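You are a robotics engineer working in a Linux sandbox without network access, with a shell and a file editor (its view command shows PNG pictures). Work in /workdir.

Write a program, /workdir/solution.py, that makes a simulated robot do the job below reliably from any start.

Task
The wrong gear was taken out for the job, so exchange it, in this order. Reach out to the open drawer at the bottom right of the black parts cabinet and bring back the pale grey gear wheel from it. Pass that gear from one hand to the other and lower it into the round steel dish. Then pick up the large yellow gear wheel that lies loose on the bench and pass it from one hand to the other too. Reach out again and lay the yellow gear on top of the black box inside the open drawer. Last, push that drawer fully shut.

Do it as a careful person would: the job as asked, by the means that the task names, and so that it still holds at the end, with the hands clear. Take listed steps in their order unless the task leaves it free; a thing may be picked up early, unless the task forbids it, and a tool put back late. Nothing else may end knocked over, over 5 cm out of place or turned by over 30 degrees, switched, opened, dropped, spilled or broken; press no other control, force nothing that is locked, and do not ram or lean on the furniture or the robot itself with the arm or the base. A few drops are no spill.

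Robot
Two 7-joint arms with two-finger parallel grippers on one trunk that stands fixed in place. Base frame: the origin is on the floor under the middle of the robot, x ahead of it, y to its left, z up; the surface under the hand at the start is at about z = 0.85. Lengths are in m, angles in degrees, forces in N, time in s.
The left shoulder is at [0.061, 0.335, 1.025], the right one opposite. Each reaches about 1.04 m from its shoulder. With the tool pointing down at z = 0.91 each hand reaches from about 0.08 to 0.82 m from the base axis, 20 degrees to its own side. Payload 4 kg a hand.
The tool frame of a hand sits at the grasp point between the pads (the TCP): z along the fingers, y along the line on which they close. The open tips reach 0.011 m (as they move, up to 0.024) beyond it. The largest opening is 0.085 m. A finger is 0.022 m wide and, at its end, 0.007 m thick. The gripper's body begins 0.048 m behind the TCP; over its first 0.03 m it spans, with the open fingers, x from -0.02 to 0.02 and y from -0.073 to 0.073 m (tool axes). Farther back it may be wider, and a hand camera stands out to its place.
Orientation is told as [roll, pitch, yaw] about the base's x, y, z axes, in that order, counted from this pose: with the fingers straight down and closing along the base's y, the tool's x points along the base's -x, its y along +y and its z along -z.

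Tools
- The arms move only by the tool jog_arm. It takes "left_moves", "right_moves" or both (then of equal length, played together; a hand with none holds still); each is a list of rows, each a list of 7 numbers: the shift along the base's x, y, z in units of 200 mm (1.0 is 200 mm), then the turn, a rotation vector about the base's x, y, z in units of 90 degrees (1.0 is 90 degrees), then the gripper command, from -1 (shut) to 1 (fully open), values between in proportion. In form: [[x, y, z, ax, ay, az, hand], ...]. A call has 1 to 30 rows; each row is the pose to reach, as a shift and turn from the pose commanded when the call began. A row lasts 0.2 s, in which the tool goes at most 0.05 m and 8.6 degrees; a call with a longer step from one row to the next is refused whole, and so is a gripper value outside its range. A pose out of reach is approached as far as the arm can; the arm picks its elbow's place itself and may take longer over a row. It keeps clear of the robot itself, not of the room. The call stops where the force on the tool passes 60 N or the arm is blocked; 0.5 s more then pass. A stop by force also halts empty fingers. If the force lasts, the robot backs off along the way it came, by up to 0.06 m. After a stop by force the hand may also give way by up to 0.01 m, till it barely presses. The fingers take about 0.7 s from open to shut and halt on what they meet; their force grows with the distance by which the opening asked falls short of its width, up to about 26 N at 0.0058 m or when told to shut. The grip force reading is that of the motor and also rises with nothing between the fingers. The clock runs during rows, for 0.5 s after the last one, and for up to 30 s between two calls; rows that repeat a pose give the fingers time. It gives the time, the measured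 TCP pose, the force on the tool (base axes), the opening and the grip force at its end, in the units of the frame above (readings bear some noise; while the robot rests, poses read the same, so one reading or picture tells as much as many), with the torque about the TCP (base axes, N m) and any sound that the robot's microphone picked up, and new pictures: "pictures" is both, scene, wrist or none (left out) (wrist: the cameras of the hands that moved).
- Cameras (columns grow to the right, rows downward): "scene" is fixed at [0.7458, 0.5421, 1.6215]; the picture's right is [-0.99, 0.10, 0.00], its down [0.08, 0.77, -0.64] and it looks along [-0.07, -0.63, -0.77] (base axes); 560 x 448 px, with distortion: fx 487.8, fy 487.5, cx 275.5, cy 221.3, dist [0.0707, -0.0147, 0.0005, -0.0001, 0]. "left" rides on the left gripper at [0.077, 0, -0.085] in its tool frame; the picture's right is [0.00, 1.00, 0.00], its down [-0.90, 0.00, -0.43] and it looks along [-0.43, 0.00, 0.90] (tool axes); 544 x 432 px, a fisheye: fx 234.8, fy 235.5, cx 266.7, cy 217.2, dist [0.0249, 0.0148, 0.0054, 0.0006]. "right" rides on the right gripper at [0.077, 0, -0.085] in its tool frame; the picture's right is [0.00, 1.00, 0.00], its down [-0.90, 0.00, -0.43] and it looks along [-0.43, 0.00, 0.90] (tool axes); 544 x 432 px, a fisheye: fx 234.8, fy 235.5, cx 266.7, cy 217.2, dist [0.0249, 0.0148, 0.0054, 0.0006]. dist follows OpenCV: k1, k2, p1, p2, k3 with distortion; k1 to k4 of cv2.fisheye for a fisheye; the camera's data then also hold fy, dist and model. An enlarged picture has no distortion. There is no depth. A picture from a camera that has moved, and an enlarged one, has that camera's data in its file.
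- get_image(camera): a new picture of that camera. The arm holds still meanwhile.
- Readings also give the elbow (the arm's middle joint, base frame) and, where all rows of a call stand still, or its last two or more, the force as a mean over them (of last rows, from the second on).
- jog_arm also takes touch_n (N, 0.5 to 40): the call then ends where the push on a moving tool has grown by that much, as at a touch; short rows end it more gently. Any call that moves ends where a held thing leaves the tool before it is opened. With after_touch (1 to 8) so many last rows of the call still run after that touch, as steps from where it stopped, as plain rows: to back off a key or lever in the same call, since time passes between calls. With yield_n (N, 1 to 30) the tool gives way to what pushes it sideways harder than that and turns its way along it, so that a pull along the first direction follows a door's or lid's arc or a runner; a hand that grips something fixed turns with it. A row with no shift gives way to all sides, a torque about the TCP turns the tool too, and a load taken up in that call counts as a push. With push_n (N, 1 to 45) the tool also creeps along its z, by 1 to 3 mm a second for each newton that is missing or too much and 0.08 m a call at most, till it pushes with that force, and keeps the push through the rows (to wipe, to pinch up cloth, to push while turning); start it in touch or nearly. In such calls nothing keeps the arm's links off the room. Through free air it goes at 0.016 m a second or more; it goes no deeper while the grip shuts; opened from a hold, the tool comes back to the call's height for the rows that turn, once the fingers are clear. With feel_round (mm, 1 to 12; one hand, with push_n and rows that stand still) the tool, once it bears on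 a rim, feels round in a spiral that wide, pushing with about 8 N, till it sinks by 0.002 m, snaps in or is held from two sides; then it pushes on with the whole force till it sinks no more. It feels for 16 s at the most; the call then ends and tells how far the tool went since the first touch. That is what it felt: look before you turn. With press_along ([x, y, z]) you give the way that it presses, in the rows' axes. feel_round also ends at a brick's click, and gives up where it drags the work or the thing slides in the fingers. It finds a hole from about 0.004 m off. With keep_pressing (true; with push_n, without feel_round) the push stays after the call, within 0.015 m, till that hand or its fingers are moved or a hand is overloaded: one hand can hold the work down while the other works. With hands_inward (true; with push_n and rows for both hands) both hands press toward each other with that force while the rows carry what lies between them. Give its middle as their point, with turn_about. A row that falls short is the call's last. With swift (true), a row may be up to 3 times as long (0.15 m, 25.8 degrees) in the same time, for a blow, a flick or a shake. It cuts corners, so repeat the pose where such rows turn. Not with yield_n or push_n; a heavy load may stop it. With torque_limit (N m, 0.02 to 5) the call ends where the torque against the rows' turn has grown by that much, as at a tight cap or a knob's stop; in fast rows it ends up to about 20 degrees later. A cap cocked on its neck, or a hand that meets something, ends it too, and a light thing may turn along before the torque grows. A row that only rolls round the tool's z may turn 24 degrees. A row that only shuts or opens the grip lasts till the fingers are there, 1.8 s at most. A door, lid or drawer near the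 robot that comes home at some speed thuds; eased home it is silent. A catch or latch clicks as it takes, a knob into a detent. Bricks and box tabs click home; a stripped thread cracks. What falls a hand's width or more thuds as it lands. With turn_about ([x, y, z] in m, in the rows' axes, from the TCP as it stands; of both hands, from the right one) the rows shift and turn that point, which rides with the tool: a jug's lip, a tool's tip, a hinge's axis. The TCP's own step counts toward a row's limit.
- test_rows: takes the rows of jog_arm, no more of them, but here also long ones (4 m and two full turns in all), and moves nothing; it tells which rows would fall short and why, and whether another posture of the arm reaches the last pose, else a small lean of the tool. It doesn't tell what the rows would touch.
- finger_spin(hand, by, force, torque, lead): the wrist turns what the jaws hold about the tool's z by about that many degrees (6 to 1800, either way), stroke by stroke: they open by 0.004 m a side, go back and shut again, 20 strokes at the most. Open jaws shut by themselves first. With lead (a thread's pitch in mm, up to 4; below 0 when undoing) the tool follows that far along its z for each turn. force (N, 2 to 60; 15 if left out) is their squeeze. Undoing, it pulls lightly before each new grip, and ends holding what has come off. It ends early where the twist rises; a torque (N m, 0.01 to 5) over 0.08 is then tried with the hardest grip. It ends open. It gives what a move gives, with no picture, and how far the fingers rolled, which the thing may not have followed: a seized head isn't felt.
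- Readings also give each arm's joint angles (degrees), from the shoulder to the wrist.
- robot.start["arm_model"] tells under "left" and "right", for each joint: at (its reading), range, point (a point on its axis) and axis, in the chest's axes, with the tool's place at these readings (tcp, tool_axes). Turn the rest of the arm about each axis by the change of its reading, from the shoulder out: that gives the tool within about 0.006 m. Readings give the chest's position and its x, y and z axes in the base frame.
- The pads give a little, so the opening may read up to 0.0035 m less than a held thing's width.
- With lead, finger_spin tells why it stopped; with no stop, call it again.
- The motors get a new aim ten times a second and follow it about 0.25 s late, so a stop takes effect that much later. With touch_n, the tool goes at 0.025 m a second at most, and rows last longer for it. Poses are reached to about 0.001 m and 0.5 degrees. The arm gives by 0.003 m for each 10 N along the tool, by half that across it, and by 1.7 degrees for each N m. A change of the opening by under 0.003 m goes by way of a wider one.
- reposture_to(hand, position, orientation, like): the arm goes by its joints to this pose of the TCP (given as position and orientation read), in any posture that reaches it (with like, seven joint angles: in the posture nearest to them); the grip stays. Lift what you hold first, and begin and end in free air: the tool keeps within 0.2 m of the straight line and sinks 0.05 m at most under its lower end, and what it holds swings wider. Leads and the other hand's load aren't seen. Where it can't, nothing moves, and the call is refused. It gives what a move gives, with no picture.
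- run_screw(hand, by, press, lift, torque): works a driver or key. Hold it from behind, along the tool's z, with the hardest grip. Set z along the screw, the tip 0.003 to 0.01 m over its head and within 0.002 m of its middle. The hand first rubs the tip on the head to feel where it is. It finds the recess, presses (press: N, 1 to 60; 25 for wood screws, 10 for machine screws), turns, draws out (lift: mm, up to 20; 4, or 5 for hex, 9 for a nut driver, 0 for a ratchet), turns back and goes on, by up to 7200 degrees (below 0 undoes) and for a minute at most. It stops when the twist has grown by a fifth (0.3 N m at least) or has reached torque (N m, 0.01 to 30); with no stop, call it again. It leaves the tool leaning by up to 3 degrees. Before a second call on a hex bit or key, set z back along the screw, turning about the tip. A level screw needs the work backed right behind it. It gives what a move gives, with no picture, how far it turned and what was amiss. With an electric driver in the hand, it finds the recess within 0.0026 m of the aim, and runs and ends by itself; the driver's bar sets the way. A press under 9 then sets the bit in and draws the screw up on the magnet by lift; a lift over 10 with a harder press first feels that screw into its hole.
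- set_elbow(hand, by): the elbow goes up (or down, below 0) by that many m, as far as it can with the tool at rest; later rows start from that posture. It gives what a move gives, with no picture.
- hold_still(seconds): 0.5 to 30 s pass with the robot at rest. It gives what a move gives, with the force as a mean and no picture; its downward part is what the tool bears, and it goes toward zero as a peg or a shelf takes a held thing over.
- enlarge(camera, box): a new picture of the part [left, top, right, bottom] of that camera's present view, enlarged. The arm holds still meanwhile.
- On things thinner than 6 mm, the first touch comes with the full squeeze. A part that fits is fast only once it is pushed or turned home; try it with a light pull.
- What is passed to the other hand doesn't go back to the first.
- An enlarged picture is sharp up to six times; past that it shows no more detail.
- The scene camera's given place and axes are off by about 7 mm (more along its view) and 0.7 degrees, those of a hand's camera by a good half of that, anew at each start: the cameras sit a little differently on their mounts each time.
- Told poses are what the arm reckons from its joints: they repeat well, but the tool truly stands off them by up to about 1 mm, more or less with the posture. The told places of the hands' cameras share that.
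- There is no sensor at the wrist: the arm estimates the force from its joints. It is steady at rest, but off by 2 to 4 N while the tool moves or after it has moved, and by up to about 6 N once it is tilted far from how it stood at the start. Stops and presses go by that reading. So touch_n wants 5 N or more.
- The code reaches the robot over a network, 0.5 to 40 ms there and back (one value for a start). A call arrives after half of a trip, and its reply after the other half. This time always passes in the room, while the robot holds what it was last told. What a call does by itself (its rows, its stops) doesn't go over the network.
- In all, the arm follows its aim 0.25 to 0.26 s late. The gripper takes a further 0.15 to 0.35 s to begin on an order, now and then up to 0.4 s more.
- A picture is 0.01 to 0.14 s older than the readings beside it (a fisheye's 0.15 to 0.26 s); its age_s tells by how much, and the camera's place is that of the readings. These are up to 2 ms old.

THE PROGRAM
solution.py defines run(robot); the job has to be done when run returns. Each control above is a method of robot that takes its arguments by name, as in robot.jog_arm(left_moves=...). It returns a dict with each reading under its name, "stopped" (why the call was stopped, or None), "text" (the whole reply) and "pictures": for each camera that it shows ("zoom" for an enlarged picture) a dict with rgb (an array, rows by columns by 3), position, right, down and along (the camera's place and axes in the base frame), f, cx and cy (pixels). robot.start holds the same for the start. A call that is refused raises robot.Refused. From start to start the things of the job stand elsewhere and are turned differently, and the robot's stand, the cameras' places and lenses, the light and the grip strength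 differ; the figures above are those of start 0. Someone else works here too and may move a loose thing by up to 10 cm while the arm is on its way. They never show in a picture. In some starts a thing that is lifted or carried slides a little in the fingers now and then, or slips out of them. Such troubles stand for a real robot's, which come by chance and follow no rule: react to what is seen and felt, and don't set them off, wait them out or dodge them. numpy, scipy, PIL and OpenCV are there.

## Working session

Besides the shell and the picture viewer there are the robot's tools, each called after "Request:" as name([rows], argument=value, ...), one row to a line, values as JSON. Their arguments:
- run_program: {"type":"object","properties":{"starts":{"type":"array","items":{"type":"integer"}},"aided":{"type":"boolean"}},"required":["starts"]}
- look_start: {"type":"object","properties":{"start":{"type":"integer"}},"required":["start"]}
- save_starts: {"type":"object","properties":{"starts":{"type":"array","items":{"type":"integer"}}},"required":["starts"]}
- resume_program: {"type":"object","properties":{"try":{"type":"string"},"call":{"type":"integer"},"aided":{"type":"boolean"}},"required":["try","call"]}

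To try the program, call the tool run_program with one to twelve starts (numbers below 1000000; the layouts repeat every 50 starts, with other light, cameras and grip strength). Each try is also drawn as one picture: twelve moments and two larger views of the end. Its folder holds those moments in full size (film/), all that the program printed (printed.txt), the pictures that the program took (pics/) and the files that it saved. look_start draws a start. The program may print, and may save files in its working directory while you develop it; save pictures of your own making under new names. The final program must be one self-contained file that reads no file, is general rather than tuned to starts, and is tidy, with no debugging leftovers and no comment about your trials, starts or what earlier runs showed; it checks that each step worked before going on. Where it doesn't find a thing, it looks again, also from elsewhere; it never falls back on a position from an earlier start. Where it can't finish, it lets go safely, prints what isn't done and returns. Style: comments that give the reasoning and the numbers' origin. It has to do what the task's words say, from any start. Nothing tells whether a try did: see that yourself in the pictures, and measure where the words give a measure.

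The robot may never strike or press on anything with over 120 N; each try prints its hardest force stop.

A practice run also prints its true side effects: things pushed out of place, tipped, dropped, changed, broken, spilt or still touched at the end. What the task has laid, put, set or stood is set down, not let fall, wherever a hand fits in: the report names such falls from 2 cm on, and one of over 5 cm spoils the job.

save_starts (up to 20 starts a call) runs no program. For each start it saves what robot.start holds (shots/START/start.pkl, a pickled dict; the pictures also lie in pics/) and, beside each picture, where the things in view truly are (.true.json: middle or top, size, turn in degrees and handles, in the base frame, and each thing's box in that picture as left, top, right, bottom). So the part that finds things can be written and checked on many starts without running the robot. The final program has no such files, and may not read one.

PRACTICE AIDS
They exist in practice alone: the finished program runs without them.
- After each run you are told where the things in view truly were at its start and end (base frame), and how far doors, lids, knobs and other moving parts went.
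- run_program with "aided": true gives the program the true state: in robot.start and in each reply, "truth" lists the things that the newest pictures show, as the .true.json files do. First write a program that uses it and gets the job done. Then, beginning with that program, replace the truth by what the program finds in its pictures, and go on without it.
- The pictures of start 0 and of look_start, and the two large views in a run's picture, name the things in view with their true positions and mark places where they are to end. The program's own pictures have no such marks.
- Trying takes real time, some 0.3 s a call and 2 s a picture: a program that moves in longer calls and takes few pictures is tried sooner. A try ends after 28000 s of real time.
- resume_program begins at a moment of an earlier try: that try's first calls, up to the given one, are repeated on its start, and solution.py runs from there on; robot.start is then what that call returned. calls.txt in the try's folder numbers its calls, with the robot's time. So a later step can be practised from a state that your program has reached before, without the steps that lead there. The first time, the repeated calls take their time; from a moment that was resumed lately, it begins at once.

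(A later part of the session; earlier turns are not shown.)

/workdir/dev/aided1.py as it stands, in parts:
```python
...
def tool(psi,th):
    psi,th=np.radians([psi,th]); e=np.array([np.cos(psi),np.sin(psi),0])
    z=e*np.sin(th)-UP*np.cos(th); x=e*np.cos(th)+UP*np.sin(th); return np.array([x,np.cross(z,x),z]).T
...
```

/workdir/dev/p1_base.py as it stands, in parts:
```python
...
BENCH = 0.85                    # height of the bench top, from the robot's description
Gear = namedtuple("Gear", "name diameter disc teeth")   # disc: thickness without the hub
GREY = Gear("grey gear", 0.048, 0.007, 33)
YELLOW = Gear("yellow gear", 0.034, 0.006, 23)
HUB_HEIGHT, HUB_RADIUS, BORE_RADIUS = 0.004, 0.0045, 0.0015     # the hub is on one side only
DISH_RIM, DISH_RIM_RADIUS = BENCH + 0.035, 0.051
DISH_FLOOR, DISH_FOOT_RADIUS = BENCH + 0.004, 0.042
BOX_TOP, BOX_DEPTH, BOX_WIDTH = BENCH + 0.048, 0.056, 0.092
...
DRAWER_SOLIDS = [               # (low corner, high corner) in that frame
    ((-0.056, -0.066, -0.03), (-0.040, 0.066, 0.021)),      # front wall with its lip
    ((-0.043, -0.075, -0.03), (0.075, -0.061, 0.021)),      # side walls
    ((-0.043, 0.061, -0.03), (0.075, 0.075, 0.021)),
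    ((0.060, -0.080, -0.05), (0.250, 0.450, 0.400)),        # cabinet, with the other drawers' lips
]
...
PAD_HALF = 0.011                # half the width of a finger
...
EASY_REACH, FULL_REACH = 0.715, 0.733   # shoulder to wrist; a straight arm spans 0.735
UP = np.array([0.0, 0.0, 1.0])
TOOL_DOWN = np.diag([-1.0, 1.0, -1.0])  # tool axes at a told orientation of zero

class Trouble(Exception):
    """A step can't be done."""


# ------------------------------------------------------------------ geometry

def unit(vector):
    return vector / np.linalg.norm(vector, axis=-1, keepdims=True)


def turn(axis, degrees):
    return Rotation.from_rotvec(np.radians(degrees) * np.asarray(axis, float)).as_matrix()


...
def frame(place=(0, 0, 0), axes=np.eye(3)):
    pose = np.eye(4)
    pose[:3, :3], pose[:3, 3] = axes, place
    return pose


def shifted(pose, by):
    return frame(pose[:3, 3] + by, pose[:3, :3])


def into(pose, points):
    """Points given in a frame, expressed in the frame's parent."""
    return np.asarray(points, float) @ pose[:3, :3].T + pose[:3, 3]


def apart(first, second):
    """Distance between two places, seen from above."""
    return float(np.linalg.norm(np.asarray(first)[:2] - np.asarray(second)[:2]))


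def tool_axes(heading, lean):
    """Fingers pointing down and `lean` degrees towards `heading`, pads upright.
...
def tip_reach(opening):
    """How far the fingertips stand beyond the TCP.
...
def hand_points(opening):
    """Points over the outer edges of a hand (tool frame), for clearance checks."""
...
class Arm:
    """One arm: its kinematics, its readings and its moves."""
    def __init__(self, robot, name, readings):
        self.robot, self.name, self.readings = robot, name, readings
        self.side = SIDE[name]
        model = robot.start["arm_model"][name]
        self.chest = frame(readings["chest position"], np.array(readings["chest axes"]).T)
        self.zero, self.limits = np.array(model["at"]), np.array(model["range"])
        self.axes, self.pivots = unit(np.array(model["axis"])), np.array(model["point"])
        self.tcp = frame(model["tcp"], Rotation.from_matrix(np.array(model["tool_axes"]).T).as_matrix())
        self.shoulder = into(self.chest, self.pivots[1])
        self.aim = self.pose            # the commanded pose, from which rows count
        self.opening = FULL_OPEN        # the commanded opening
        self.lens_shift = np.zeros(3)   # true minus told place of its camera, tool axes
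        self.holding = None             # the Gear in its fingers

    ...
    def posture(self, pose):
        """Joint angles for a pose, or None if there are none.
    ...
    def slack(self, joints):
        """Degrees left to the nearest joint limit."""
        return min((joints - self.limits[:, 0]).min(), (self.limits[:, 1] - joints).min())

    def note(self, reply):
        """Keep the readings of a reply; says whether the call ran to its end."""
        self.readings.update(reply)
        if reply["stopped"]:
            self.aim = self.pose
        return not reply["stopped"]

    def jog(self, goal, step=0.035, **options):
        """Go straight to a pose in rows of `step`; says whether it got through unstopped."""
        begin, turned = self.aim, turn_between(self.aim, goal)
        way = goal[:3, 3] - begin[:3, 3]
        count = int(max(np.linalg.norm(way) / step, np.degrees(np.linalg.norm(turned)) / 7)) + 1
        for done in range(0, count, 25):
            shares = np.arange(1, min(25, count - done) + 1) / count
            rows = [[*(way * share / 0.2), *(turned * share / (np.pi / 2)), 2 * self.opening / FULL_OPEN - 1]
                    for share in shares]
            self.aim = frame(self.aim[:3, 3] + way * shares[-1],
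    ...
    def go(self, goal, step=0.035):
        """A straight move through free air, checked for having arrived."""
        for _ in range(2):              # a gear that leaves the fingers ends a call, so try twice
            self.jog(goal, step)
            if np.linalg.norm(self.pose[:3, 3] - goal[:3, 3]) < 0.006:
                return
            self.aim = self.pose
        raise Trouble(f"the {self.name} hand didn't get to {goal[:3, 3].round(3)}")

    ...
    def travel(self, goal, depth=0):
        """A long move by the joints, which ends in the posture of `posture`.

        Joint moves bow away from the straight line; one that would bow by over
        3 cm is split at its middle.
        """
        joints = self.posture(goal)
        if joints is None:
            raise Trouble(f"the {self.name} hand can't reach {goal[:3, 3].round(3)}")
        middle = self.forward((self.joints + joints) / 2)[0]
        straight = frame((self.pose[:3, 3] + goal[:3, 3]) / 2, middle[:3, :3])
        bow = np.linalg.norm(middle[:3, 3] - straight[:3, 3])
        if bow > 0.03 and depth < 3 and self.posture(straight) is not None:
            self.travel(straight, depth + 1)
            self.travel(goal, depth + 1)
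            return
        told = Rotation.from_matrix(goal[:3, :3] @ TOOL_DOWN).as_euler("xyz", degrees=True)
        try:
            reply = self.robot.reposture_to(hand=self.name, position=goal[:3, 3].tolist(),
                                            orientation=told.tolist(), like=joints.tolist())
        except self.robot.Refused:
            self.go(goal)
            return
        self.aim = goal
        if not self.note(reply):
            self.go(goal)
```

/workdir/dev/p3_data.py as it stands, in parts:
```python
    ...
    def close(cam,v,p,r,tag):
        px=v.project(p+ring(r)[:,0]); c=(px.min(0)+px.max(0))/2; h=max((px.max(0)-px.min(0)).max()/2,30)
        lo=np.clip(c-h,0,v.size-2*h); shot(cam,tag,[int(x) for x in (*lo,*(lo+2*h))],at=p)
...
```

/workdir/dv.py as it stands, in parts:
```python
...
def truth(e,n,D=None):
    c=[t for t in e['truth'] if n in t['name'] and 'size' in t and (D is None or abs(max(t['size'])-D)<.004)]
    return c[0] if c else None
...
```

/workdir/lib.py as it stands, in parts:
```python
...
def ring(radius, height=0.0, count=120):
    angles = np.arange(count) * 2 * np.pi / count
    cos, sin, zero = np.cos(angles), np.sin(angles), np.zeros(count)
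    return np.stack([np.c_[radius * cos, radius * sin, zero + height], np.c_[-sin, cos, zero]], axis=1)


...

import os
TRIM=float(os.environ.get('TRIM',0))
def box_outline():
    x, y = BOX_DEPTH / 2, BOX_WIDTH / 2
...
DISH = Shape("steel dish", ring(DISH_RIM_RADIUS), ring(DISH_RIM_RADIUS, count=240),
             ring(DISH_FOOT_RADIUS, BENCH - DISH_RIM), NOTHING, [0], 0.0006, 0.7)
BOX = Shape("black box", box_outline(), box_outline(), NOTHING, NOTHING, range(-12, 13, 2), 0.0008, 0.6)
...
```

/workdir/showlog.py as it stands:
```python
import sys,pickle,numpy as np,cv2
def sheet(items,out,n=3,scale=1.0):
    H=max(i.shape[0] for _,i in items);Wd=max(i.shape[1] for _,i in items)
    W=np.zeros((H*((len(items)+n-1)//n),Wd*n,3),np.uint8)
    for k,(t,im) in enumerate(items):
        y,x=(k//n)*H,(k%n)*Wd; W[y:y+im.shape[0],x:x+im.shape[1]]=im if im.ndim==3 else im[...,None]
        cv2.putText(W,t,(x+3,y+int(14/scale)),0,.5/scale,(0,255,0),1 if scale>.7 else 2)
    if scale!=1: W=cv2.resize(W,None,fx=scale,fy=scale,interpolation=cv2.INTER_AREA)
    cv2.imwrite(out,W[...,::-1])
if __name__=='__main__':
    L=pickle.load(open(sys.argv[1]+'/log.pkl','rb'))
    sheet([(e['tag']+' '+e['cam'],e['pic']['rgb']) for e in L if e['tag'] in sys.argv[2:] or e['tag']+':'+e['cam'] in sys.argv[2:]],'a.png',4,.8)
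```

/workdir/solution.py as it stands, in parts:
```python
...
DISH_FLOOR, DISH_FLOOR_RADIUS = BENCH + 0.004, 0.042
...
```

View /workdir/a.png

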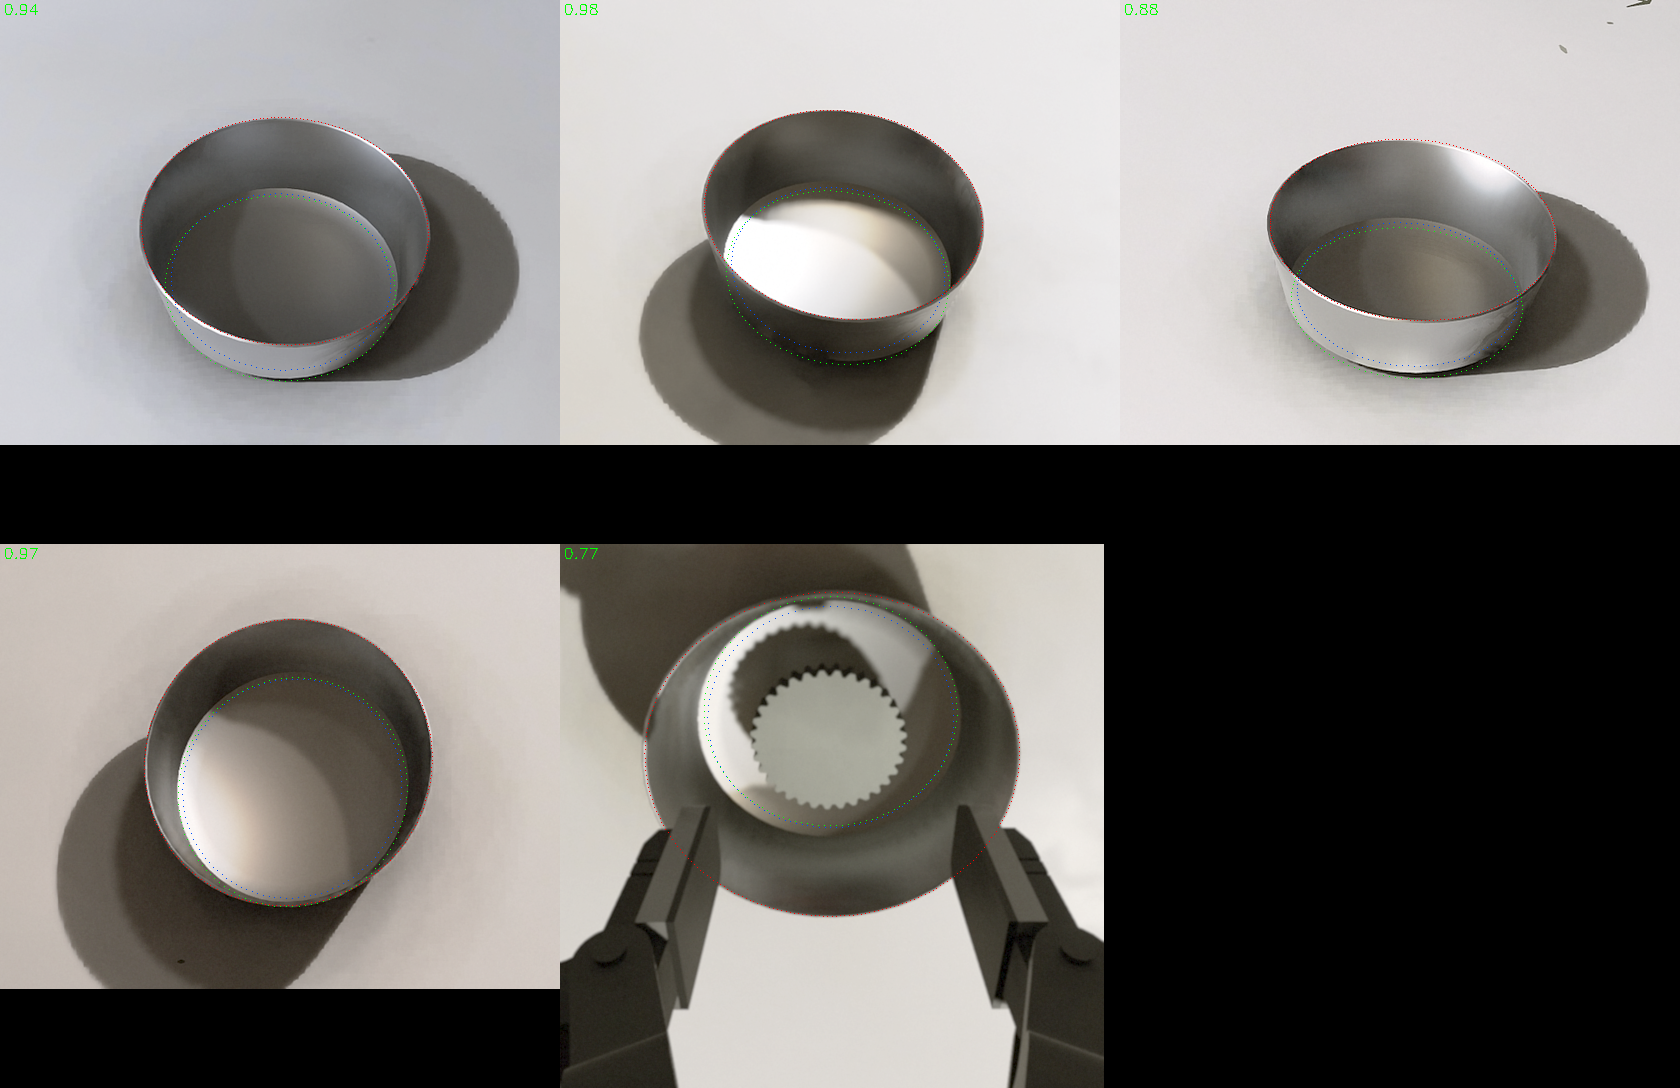

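```bash
cd /workdir && python3 - <<'E'
s=open('dev/p1_base.py').read()
s=s.replace('YELLOW = Gear("yellow gear", 0.034, 0.006, 23)','YELLOW = Gear("yellow gear", 0.0337, 0.006, 23)')
s=s.replace('DISH_FLOOR, DISH_FOOT_RADIUS = BENCH + 0.004, 0.042','DISH_FLOOR, DISH_FLOOR_RADIUS = BENCH + 0.004, 0.043')
s=s.replace('''    """A step can't be done."""
''','''    """A step can't be done."""


class Lost(Trouble):
    """A gear isn't in the fingers, or isn't where it was laid."""
''')
s=s.replace('''        self.lens_shift = np.zeros(3)   # true minus told place of its camera, tool axes
''','')
s=s.replace('''        if reply["stopped"]:
            self.aim = self.pose
        return not reply["stopped"]
''','''        if reply["stopped"]:
            self.aim = self.pose
        if self.holding and not self.spans(self.holding):
            raise Lost(f"the {self.holding.name} slipped from the {self.name} hand")
        return not reply["stopped"]

    def spans(self, gear):
        """Whether the fingers stand as on this gear's rim; the pads give by up to 3.5 mm."""
        return -0.006 < self.width - gear.diameter < 0.003

    def wait(self, seconds=0.5):
        self.note(self.robot.hold_still(seconds=seconds))
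''')
s=s.replace('''        for _ in range(2):              # a gear that leaves the fingers ends a call, so try twice
''','''        for _ in range(2):              # a gear that slides in the fingers may end a call early
''')
s=s.replace('''        self.aim = goal
        if not self.note(reply):''','''        self.aim = goal
        if not self.note(reply):''')
open('dev/p1_base.py','w').write(s)
s=open('dev/p2b_shapes.py').read()
s=s.replace(" - TRIM","").replace("import os\nTRIM=float(os.environ.get('TRIM',0))\n","\n").replace("ring(DISH_FOOT_RADIUS, BENCH - DISH_RIM)","ring(DISH_FLOOR_RADIUS, DISH_FLOOR - DISH_RIM)")
open('dev/p2b_shapes.py','w').write(s)
E
cat > dev/p3_plan.py <<'E'


# --------------------------------------------------------------------- grips
# A grip is the gear's pose in the tool frame. The gear's own frame sits in the
# middle of its disc, with z out of the face that the hand's camera sees and y
# along the line on which the fingers close.

def tip_grip(gear, lean, beyond=0.0):
    """The grip on a level gear of a leaning hand whose pads reach `beyond` below the disc.

    The rim meets the pads in the middle of the corner that dips into the disc's height.
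    """
    angle, depth = np.radians(lean), gear.disc / 2 + beyond
    ahead = min(depth / max(np.tan(angle), 1e-6), 2 * PAD_HALF * np.cos(angle))
    axes = tool_axes(0, lean).T
    corner = np.array([-PAD_HALF, 0, tip_reach(gear.diameter)])
    return frame(corner + axes @ [(ahead - depth * np.tan(angle)) / 2, 0, depth], axes)


def side_grip(gear):
    """The grip of a hand that lies in the gear's plane, its tips 9 mm past the middle."""
    return frame([0, 0, tip_reach(gear.diameter) - 0.009], tool_axes(0, 90).T)


def resting(gear, grip, axes, spot):
    """The tool pose at which the gear, or a fingertip, meets the surface at `spot`.

    A tilted gear swings down about its lowest edge when let go, which is allowed for.
    """
    centre, normal = axes @ grip[:3, 3], axes @ grip[:3, 2]
    slope, radius = np.linalg.norm(normal[:2]), gear.diameter / 2
    lowest = min(centre[2] - radius * slope - gear.disc / 2 * normal[2],
                 axes[2, 2] * tip_reach(gear.diameter) - abs(axes[2, 0]) * PAD_HALF)
    swing = normal[:2] * (radius * slope / (1 + normal[2]) + gear.disc / 2)
    return frame(spot + np.r_[swing - centre[:2], -lowest], axes)


def backed_off(pose, up, back=0.0):
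    """A pose raised by `up` and drawn back by the level part of `back` along the fingers."""
    return shifted(pose, up * UP - back * pose[:3, 2] * (1, 1, 0))


# ------------------------------------------------------------------ planning

Stance = namedtuple("Stance", "cost pose grip")


class Layout:
    """Where the drawer and the dish are, and how a hand best stands among them."""

    def __init__(self):
        self.drawer = None              # the drawer's frame
        self.dish = None                # the middle of the dish's floor

    def clearance(self, points):
        """The least gap between these points and the drawer, the cabinet or the dish's wall."""
        local, gaps = into(np.linalg.inv(self.drawer), points), []
        for low, high in DRAWER_SOLIDS:
            outside = np.maximum(low - local, local - high)
            gaps.append(np.linalg.norm(np.maximum(outside, 0), axis=1) + np.minimum(outside.max(axis=1), 0))
        wall = np.interp(points[:, 2], (DISH_FLOOR, DISH_RIM), (DISH_FLOOR_RADIUS, DISH_RIM_RADIUS))
        gaps.append(np.hypot(np.linalg.norm(points[:, :2] - self.dish[:2], axis=1) - wall,
                             np.maximum(points[:, 2] - DISH_RIM, 0)))
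        return np.min(gaps)

    def stance(self, arm, gear, spot, grip_at, most_lean=58):
        """The best way for an arm to have a gear rest at `spot`; grip_at gives the grip for a lean.

        The cost is in degrees of the gear's tilt. A stretched arm and a gap of
        under 7 mm weigh heavily, a leaning or turned hand only a little. Past
        58 degrees of lean the wrist would meet the bench.
        """
        points, options = hand_points(gear.diameter + FINGER_PLAY), []
        for lean in range(0, most_lean + 1, 2):
            grip = grip_at(lean)
            for heading in range(-90, 91, 5):
                pose = resting(gear, grip, tool_axes(heading, lean), spot)
                stretch = max(arm.stretch(pose), arm.stretch(backed_off(pose, 0.045)))
                if stretch < FULL_REACH:
                    tilt = np.degrees(np.arccos(min(1.0, (pose @ grip)[2, 2])))
                    options.append(Stance(tilt + 0.5 * lean + 0.3 * abs(heading) + 3000 * max(0, stretch - EASY_REACH)
                                          + 8000 * max(0, 0.007 - self.clearance(into(pose, points))), pose, grip))
        options.sort(key=lambda option: option.cost)
        feasible = (option for option in options[:60] if arm.posture(backed_off(option.pose, HOVER, HOVER)) is not None)
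        return next(feasible, Stance(np.inf, None, None))

    def bare_spot(self):
        """A place on the bench that both hands reach, well inside its edges and away from the dish.

        The bench is clear for 0.5 m in front of the drawer and 0.3 m to either side.
        """
        box = self.drawer[:3, 3]
        middle = np.array([min(box[0] - 0.23, 0.58), 0.03 + 0.3 * box[1], BENCH])
        spots = [middle + (x, y, 0) for x in (0, -0.04) for y in (0, -0.04, 0.04, -0.08, 0.08)]
        return max(spots, key=lambda spot: min(apart(spot, self.dish), 0.13))

    def meeting(self, giver, taker, grip, take):
        """The gear's pose for a pass; `take` is the taker's tool pose in the gear's frame.

        The hands come from their own sides and the pair is rolled about the line
        between them, so that the joints have room and the gear stays low, with
        every part of the hands 8 cm up, over the dish and the drawer.
        """
        tools = np.linalg.inv(grip), take
        across = giver.side * unit(tools[1][:3, 2] - tools[0][:3, 2])
        ahead = sum(tool[:3, 2] + 0.05 * tool[:3, 0] for tool in tools)
        ahead = unit(ahead - across * (ahead @ across))
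        options = []
        for roll in range(-90, 91, 15):
            turned = frame(axes=turn([0, 1, 0], roll) @ np.array([ahead, across, np.cross(ahead, across)]))
            lowest = min(into(turned @ tool, hand_points(0.06))[:, 2].min() for tool in tools)
            pose = shifted(turned, self.bare_spot() + (0.08 - lowest) * UP)
            postures = [arm.posture(pose @ tool) for arm, tool in zip((giver, taker), tools)]
            if not any(joints is None for joints in postures):
                strain = sum(3 * max(0, 25 - arm.slack(joints)) + max(0, 25 - joints[5]) + 0.1 * abs(joints[6])
                             for arm, joints in zip((giver, taker), postures))
                options.append((strain - 300 * lowest, pose))
        return min(options, key=lambda option: option[0], default=(np.inf, None))
E
python3 - <<'E'
s=open('/workdir/dev/p1_base.py').read()
s=s.replace('''UP = np.array([0.0, 0.0, 1.0])
''','''FINGER_PLAY = 0.012             # opening beyond a gear's diameter: four times the error of a sighting each side
HOVER = 0.10                    # height over the work at which long moves begin and end
UP = np.array([0.0, 0.0, 1.0])
''')
open('/workdir/dev/p1_base.py','w').write(s)
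E
cat dev/p1_base.py dev/p2_vision.py dev/p2b_shapes.py dev/p3_plan.py > lib.py
cat > t6.py <<'E'
from dv import *
import sys
class Rb: pass
def desc(a,s,lay,g):
    if s.pose is None: return ' '*13+'-'+' '*9
    z=s.pose[:3,2]; return f"{s.cost:4.0f} L{np.degrees(np.arccos(-z[2])):2.0f} H{np.degrees(np.arctan2(-s.pose[0,1]*-1,-s.pose[1,1])):4.0f} {a.stretch(s.pose):.2f} {1000*min(.099,lay.clearance(into(s.pose,hand_points(g.diameter+.012)))):2.0f} "
for s in range(30):
    st=pickle.load(open(f'shots/{s}/start.pkl','rb')); rb=Rb(); rb.start=st
    e={'truth':json.load(open(f'shots/{s}/pics/000_scene.true.json'))['things']}
    G,Y,D,B=(np.array(truth(e,*k)['centre']) for k in (('gear wheel',.048),('gear wheel',.034),('dish',),('project',)))
    lay=Layout(); lay.drawer=frame([*B[:2],BOX_TOP]); lay.dish=np.r_[D[:2],DISH_FLOOR]; arms=[Arm(rb,n,dict(st)) for n in ('right','left')]
    out=[]
    for g,src,dst,take,ml in ((GREY,np.r_[G[:2],BOX_TOP],lay.dish,lambda l:tip_grip(GREY,l,.005),58),(YELLOW,np.r_[Y[:2],BENCH],lay.drawer[:3,3],lambda l:side_grip(YELLOW),44)):
        o=[]
        for a,b in (arms,arms[::-1]):
            s1=lay.stance(a,g,src,lambda l:tip_grip(g,l),ml); s2=lay.stance(b,g,dst,take); o.append((s1.cost+s2.cost,a.name[0]+desc(a,s1,lay,g)+desc(b,s2,lay,g)))
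        out.append(min(o)[1])
    print(f'{s:2d}',G[:2].round(2),*out,sep='|')
E
time python3 t6.py
```

```text
 0|[0.92 0.02]|r  81 L48 H  15 0.70  0   27 L 8 H   0 0.70  4 |r  11 L22 H   0 0.70 45   83 L50 H   0 0.71  5 
 1|[ 0.77 -0.03]|r  11 L22 H   0 0.69  7   23 L 0 H   0 0.26  4 |l   0 L 0 H   0 0.62 99   67 L46 H   0 0.59  8 
 2|[0.77 0.02]|l  11 L22 H   0 0.70  7   23 L 0 H   0 0.57  4 |l   0 L 0 H   0 0.69 69   67 L46 H   0 0.62  8 
 3|[ 0.77 -0.03]|r  11 L22 H   0 0.70  7   23 L 0 H   0 0.47  4 |l   0 L 0 H   0 0.68 66   67 L46 H   0 0.59  8 
 4|[ 0.82 -0.18]|r  11 L22 H   0 0.69  7   23 L 0 H   0 0.38  4 |l  34 L44 H -40 0.71 99   67 L46 H   0 0.58  8 
 5|[0.77 0.07]|r  15 L30 H   0 0.70 12   23 L 0 H   0 0.44  4 |l   0 L 0 H   0 0.69 99   67 L46 H   0 0.64  8 
 6|[ 0.77 -0.23]|r  11 L22 H   0 0.63  7   23 L 0 H   0 0.48  4 |l  21 L30 H -20 0.70 99   67 L46 H   0 0.51  8 
 7|[0.82 0.02]|r  17 L34 H   0 0.70 10   23 L 0 H   0 0.49  4 |r   0 L 0 H   0 0.59 99   67 L46 H   0 0.63  8 
 8|[0.92 0.02]|l  69 L46 H -10 0.70  2   23 L 0 H   0 0.60  4 |r   0 L 0 H   0 0.63 99   83 L50 H   0 0.71  5 
 9|[ 0.77 -0.08]|r  11 L22 H   0 0.67  7   23 L 0 H   0 0.53  4 |r   0 L 0 H   0 0.52 99   67 L46 H   0 0.65  8 
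10|[ 0.82 -0.08]|r  13 L26 H   0 0.70 15   23 L 0 H   0 0.50  4 |r   0 L 0 H   0 0.69 27   67 L46 H   0 0.69  8 
11|[ 0.77 -0.03]|r  11 L22 H   0 0.70  7   23 L 0 H   0 0.56  4 |r   0 L 0 H   0 0.47 99   67 L46 H   0 0.62  8 
12|[0.92 0.12]|l  35 L40 H  -5 0.70  5   27 L10 H   0 0.70  4 |r   0 L 0 H   0 0.60 99   67 L46 H   0 0.69  8 
13|[ 0.82 -0.18]|r  11 L22 H   0 0.68  7   23 L 0 H   0 0.34  4 |l  31 L44 H -30 0.70 99   67 L46 H   0 0.57  8 
14|[ 0.77 -0.08]|r  11 L22 H   0 0.67  7   23 L 0 H   0 0.51  4 |r   0 L 0 H   0 0.47 99   67 L46 H   0 0.65  8 
15|[0.82 0.02]|r  17 L34 H   0 0.70 10   23 L 0 H   0 0.41  4 |r   0 L 0 H   0 0.69 37   67 L46 H   0 0.63  8 
16|[ 0.77 -0.08]|r  11 L22 H   0 0.68  7   23 L 0 H   0 0.47  4 |r   0 L 0 H   0 0.53 99   67 L46 H   0 0.65  8 
17|[ 0.92 -0.08]|r  42 L40 H  10 0.71  5   23 L 0 H   0 0.69  4 |l  26 L44 H -15 0.71 80   67 L46 H   0 0.70  8 
18|[0.77 0.02]|l  11 L22 H   0 0.70  7   23 L 0 H   0 0.60  4 |r   0 L 0 H   0 0.56 99   67 L46 H   0 0.59  8 
19|[ 0.77 -0.03]|r  11 L22 H   0 0.70  7   23 L 0 H   0 0.55  4 |r   0 L 0 H   0 0.55 99   67 L46 H   0 0.62  8 
20|[ 0.82 -0.03]|r  15 L30 H   0 0.70 12   23 L 0 H   0 0.66  4 |r   0 L 0 H   0 0.59 99   67 L46 H   0 0.66  8 
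21|[ 0.77 -0.03]|r  11 L22 H   0 0.69  7   23 L 0 H   0 0.38  4 |l   0 L 0 H   0 0.66 99   67 L46 H   0 0.59  8 
22|[ 0.77 -0.03]|r  11 L22 H   0 0.69  7   23 L 0 H   0 0.61  4 |r   0 L 0 H   0 0.56 96   67 L46 H   0 0.62  8 
23|[ 0.77 -0.03]|r  11 L22 H   0 0.69  7   23 L 0 H   0 0.32  4 |r   0 L 0 H   0 0.64 68   67 L46 H   0 0.62  8 
24|[ 0.87 -0.03]|r  19 L38 H   0 0.70  7   23 L 0 H   0 0.65  4 |r   0 L 0 H   0 0.55 99   67 L46 H   0 0.70  8 
25|[0.82 0.12]|l  12 L24 H   0 0.69 12   34 L20 H  10 0.70  4 |r   0 L 0 H   0 0.55 99   67 L46 H   0 0.59  8 
26|[ 0.77 -0.03]|r  11 L22 H   0 0.69  7   23 L 0 H   0 0.46  4 |r   0 L 0 H   0 0.53 99   67 L46 H   0 0.62  8 
27|[0.82 0.12]|l  12 L24 H   0 0.69 12   23 L 0 H   0 0.63  4 |r   1 L 2 H   0 0.70 99   67 L46 H   0 0.59  8 
28|[0.77 0.02]|r  13 L26 H   0 0.70 15   23 L 0 H   0 0.61  4 |l   0 L 0 H   0 0.64 96   67 L46 H   0 0.61  8 
29|[ 0.82 -0.18]|r  11 L22 H   0 0.69  7   23 L 0 H   0 0.53  4 |l  21 L36 H -10 0.71 69   67 L46 H   0 0.58  8 
real	0m37.320s
user	0m36.966s
sys	0m0.142s
```

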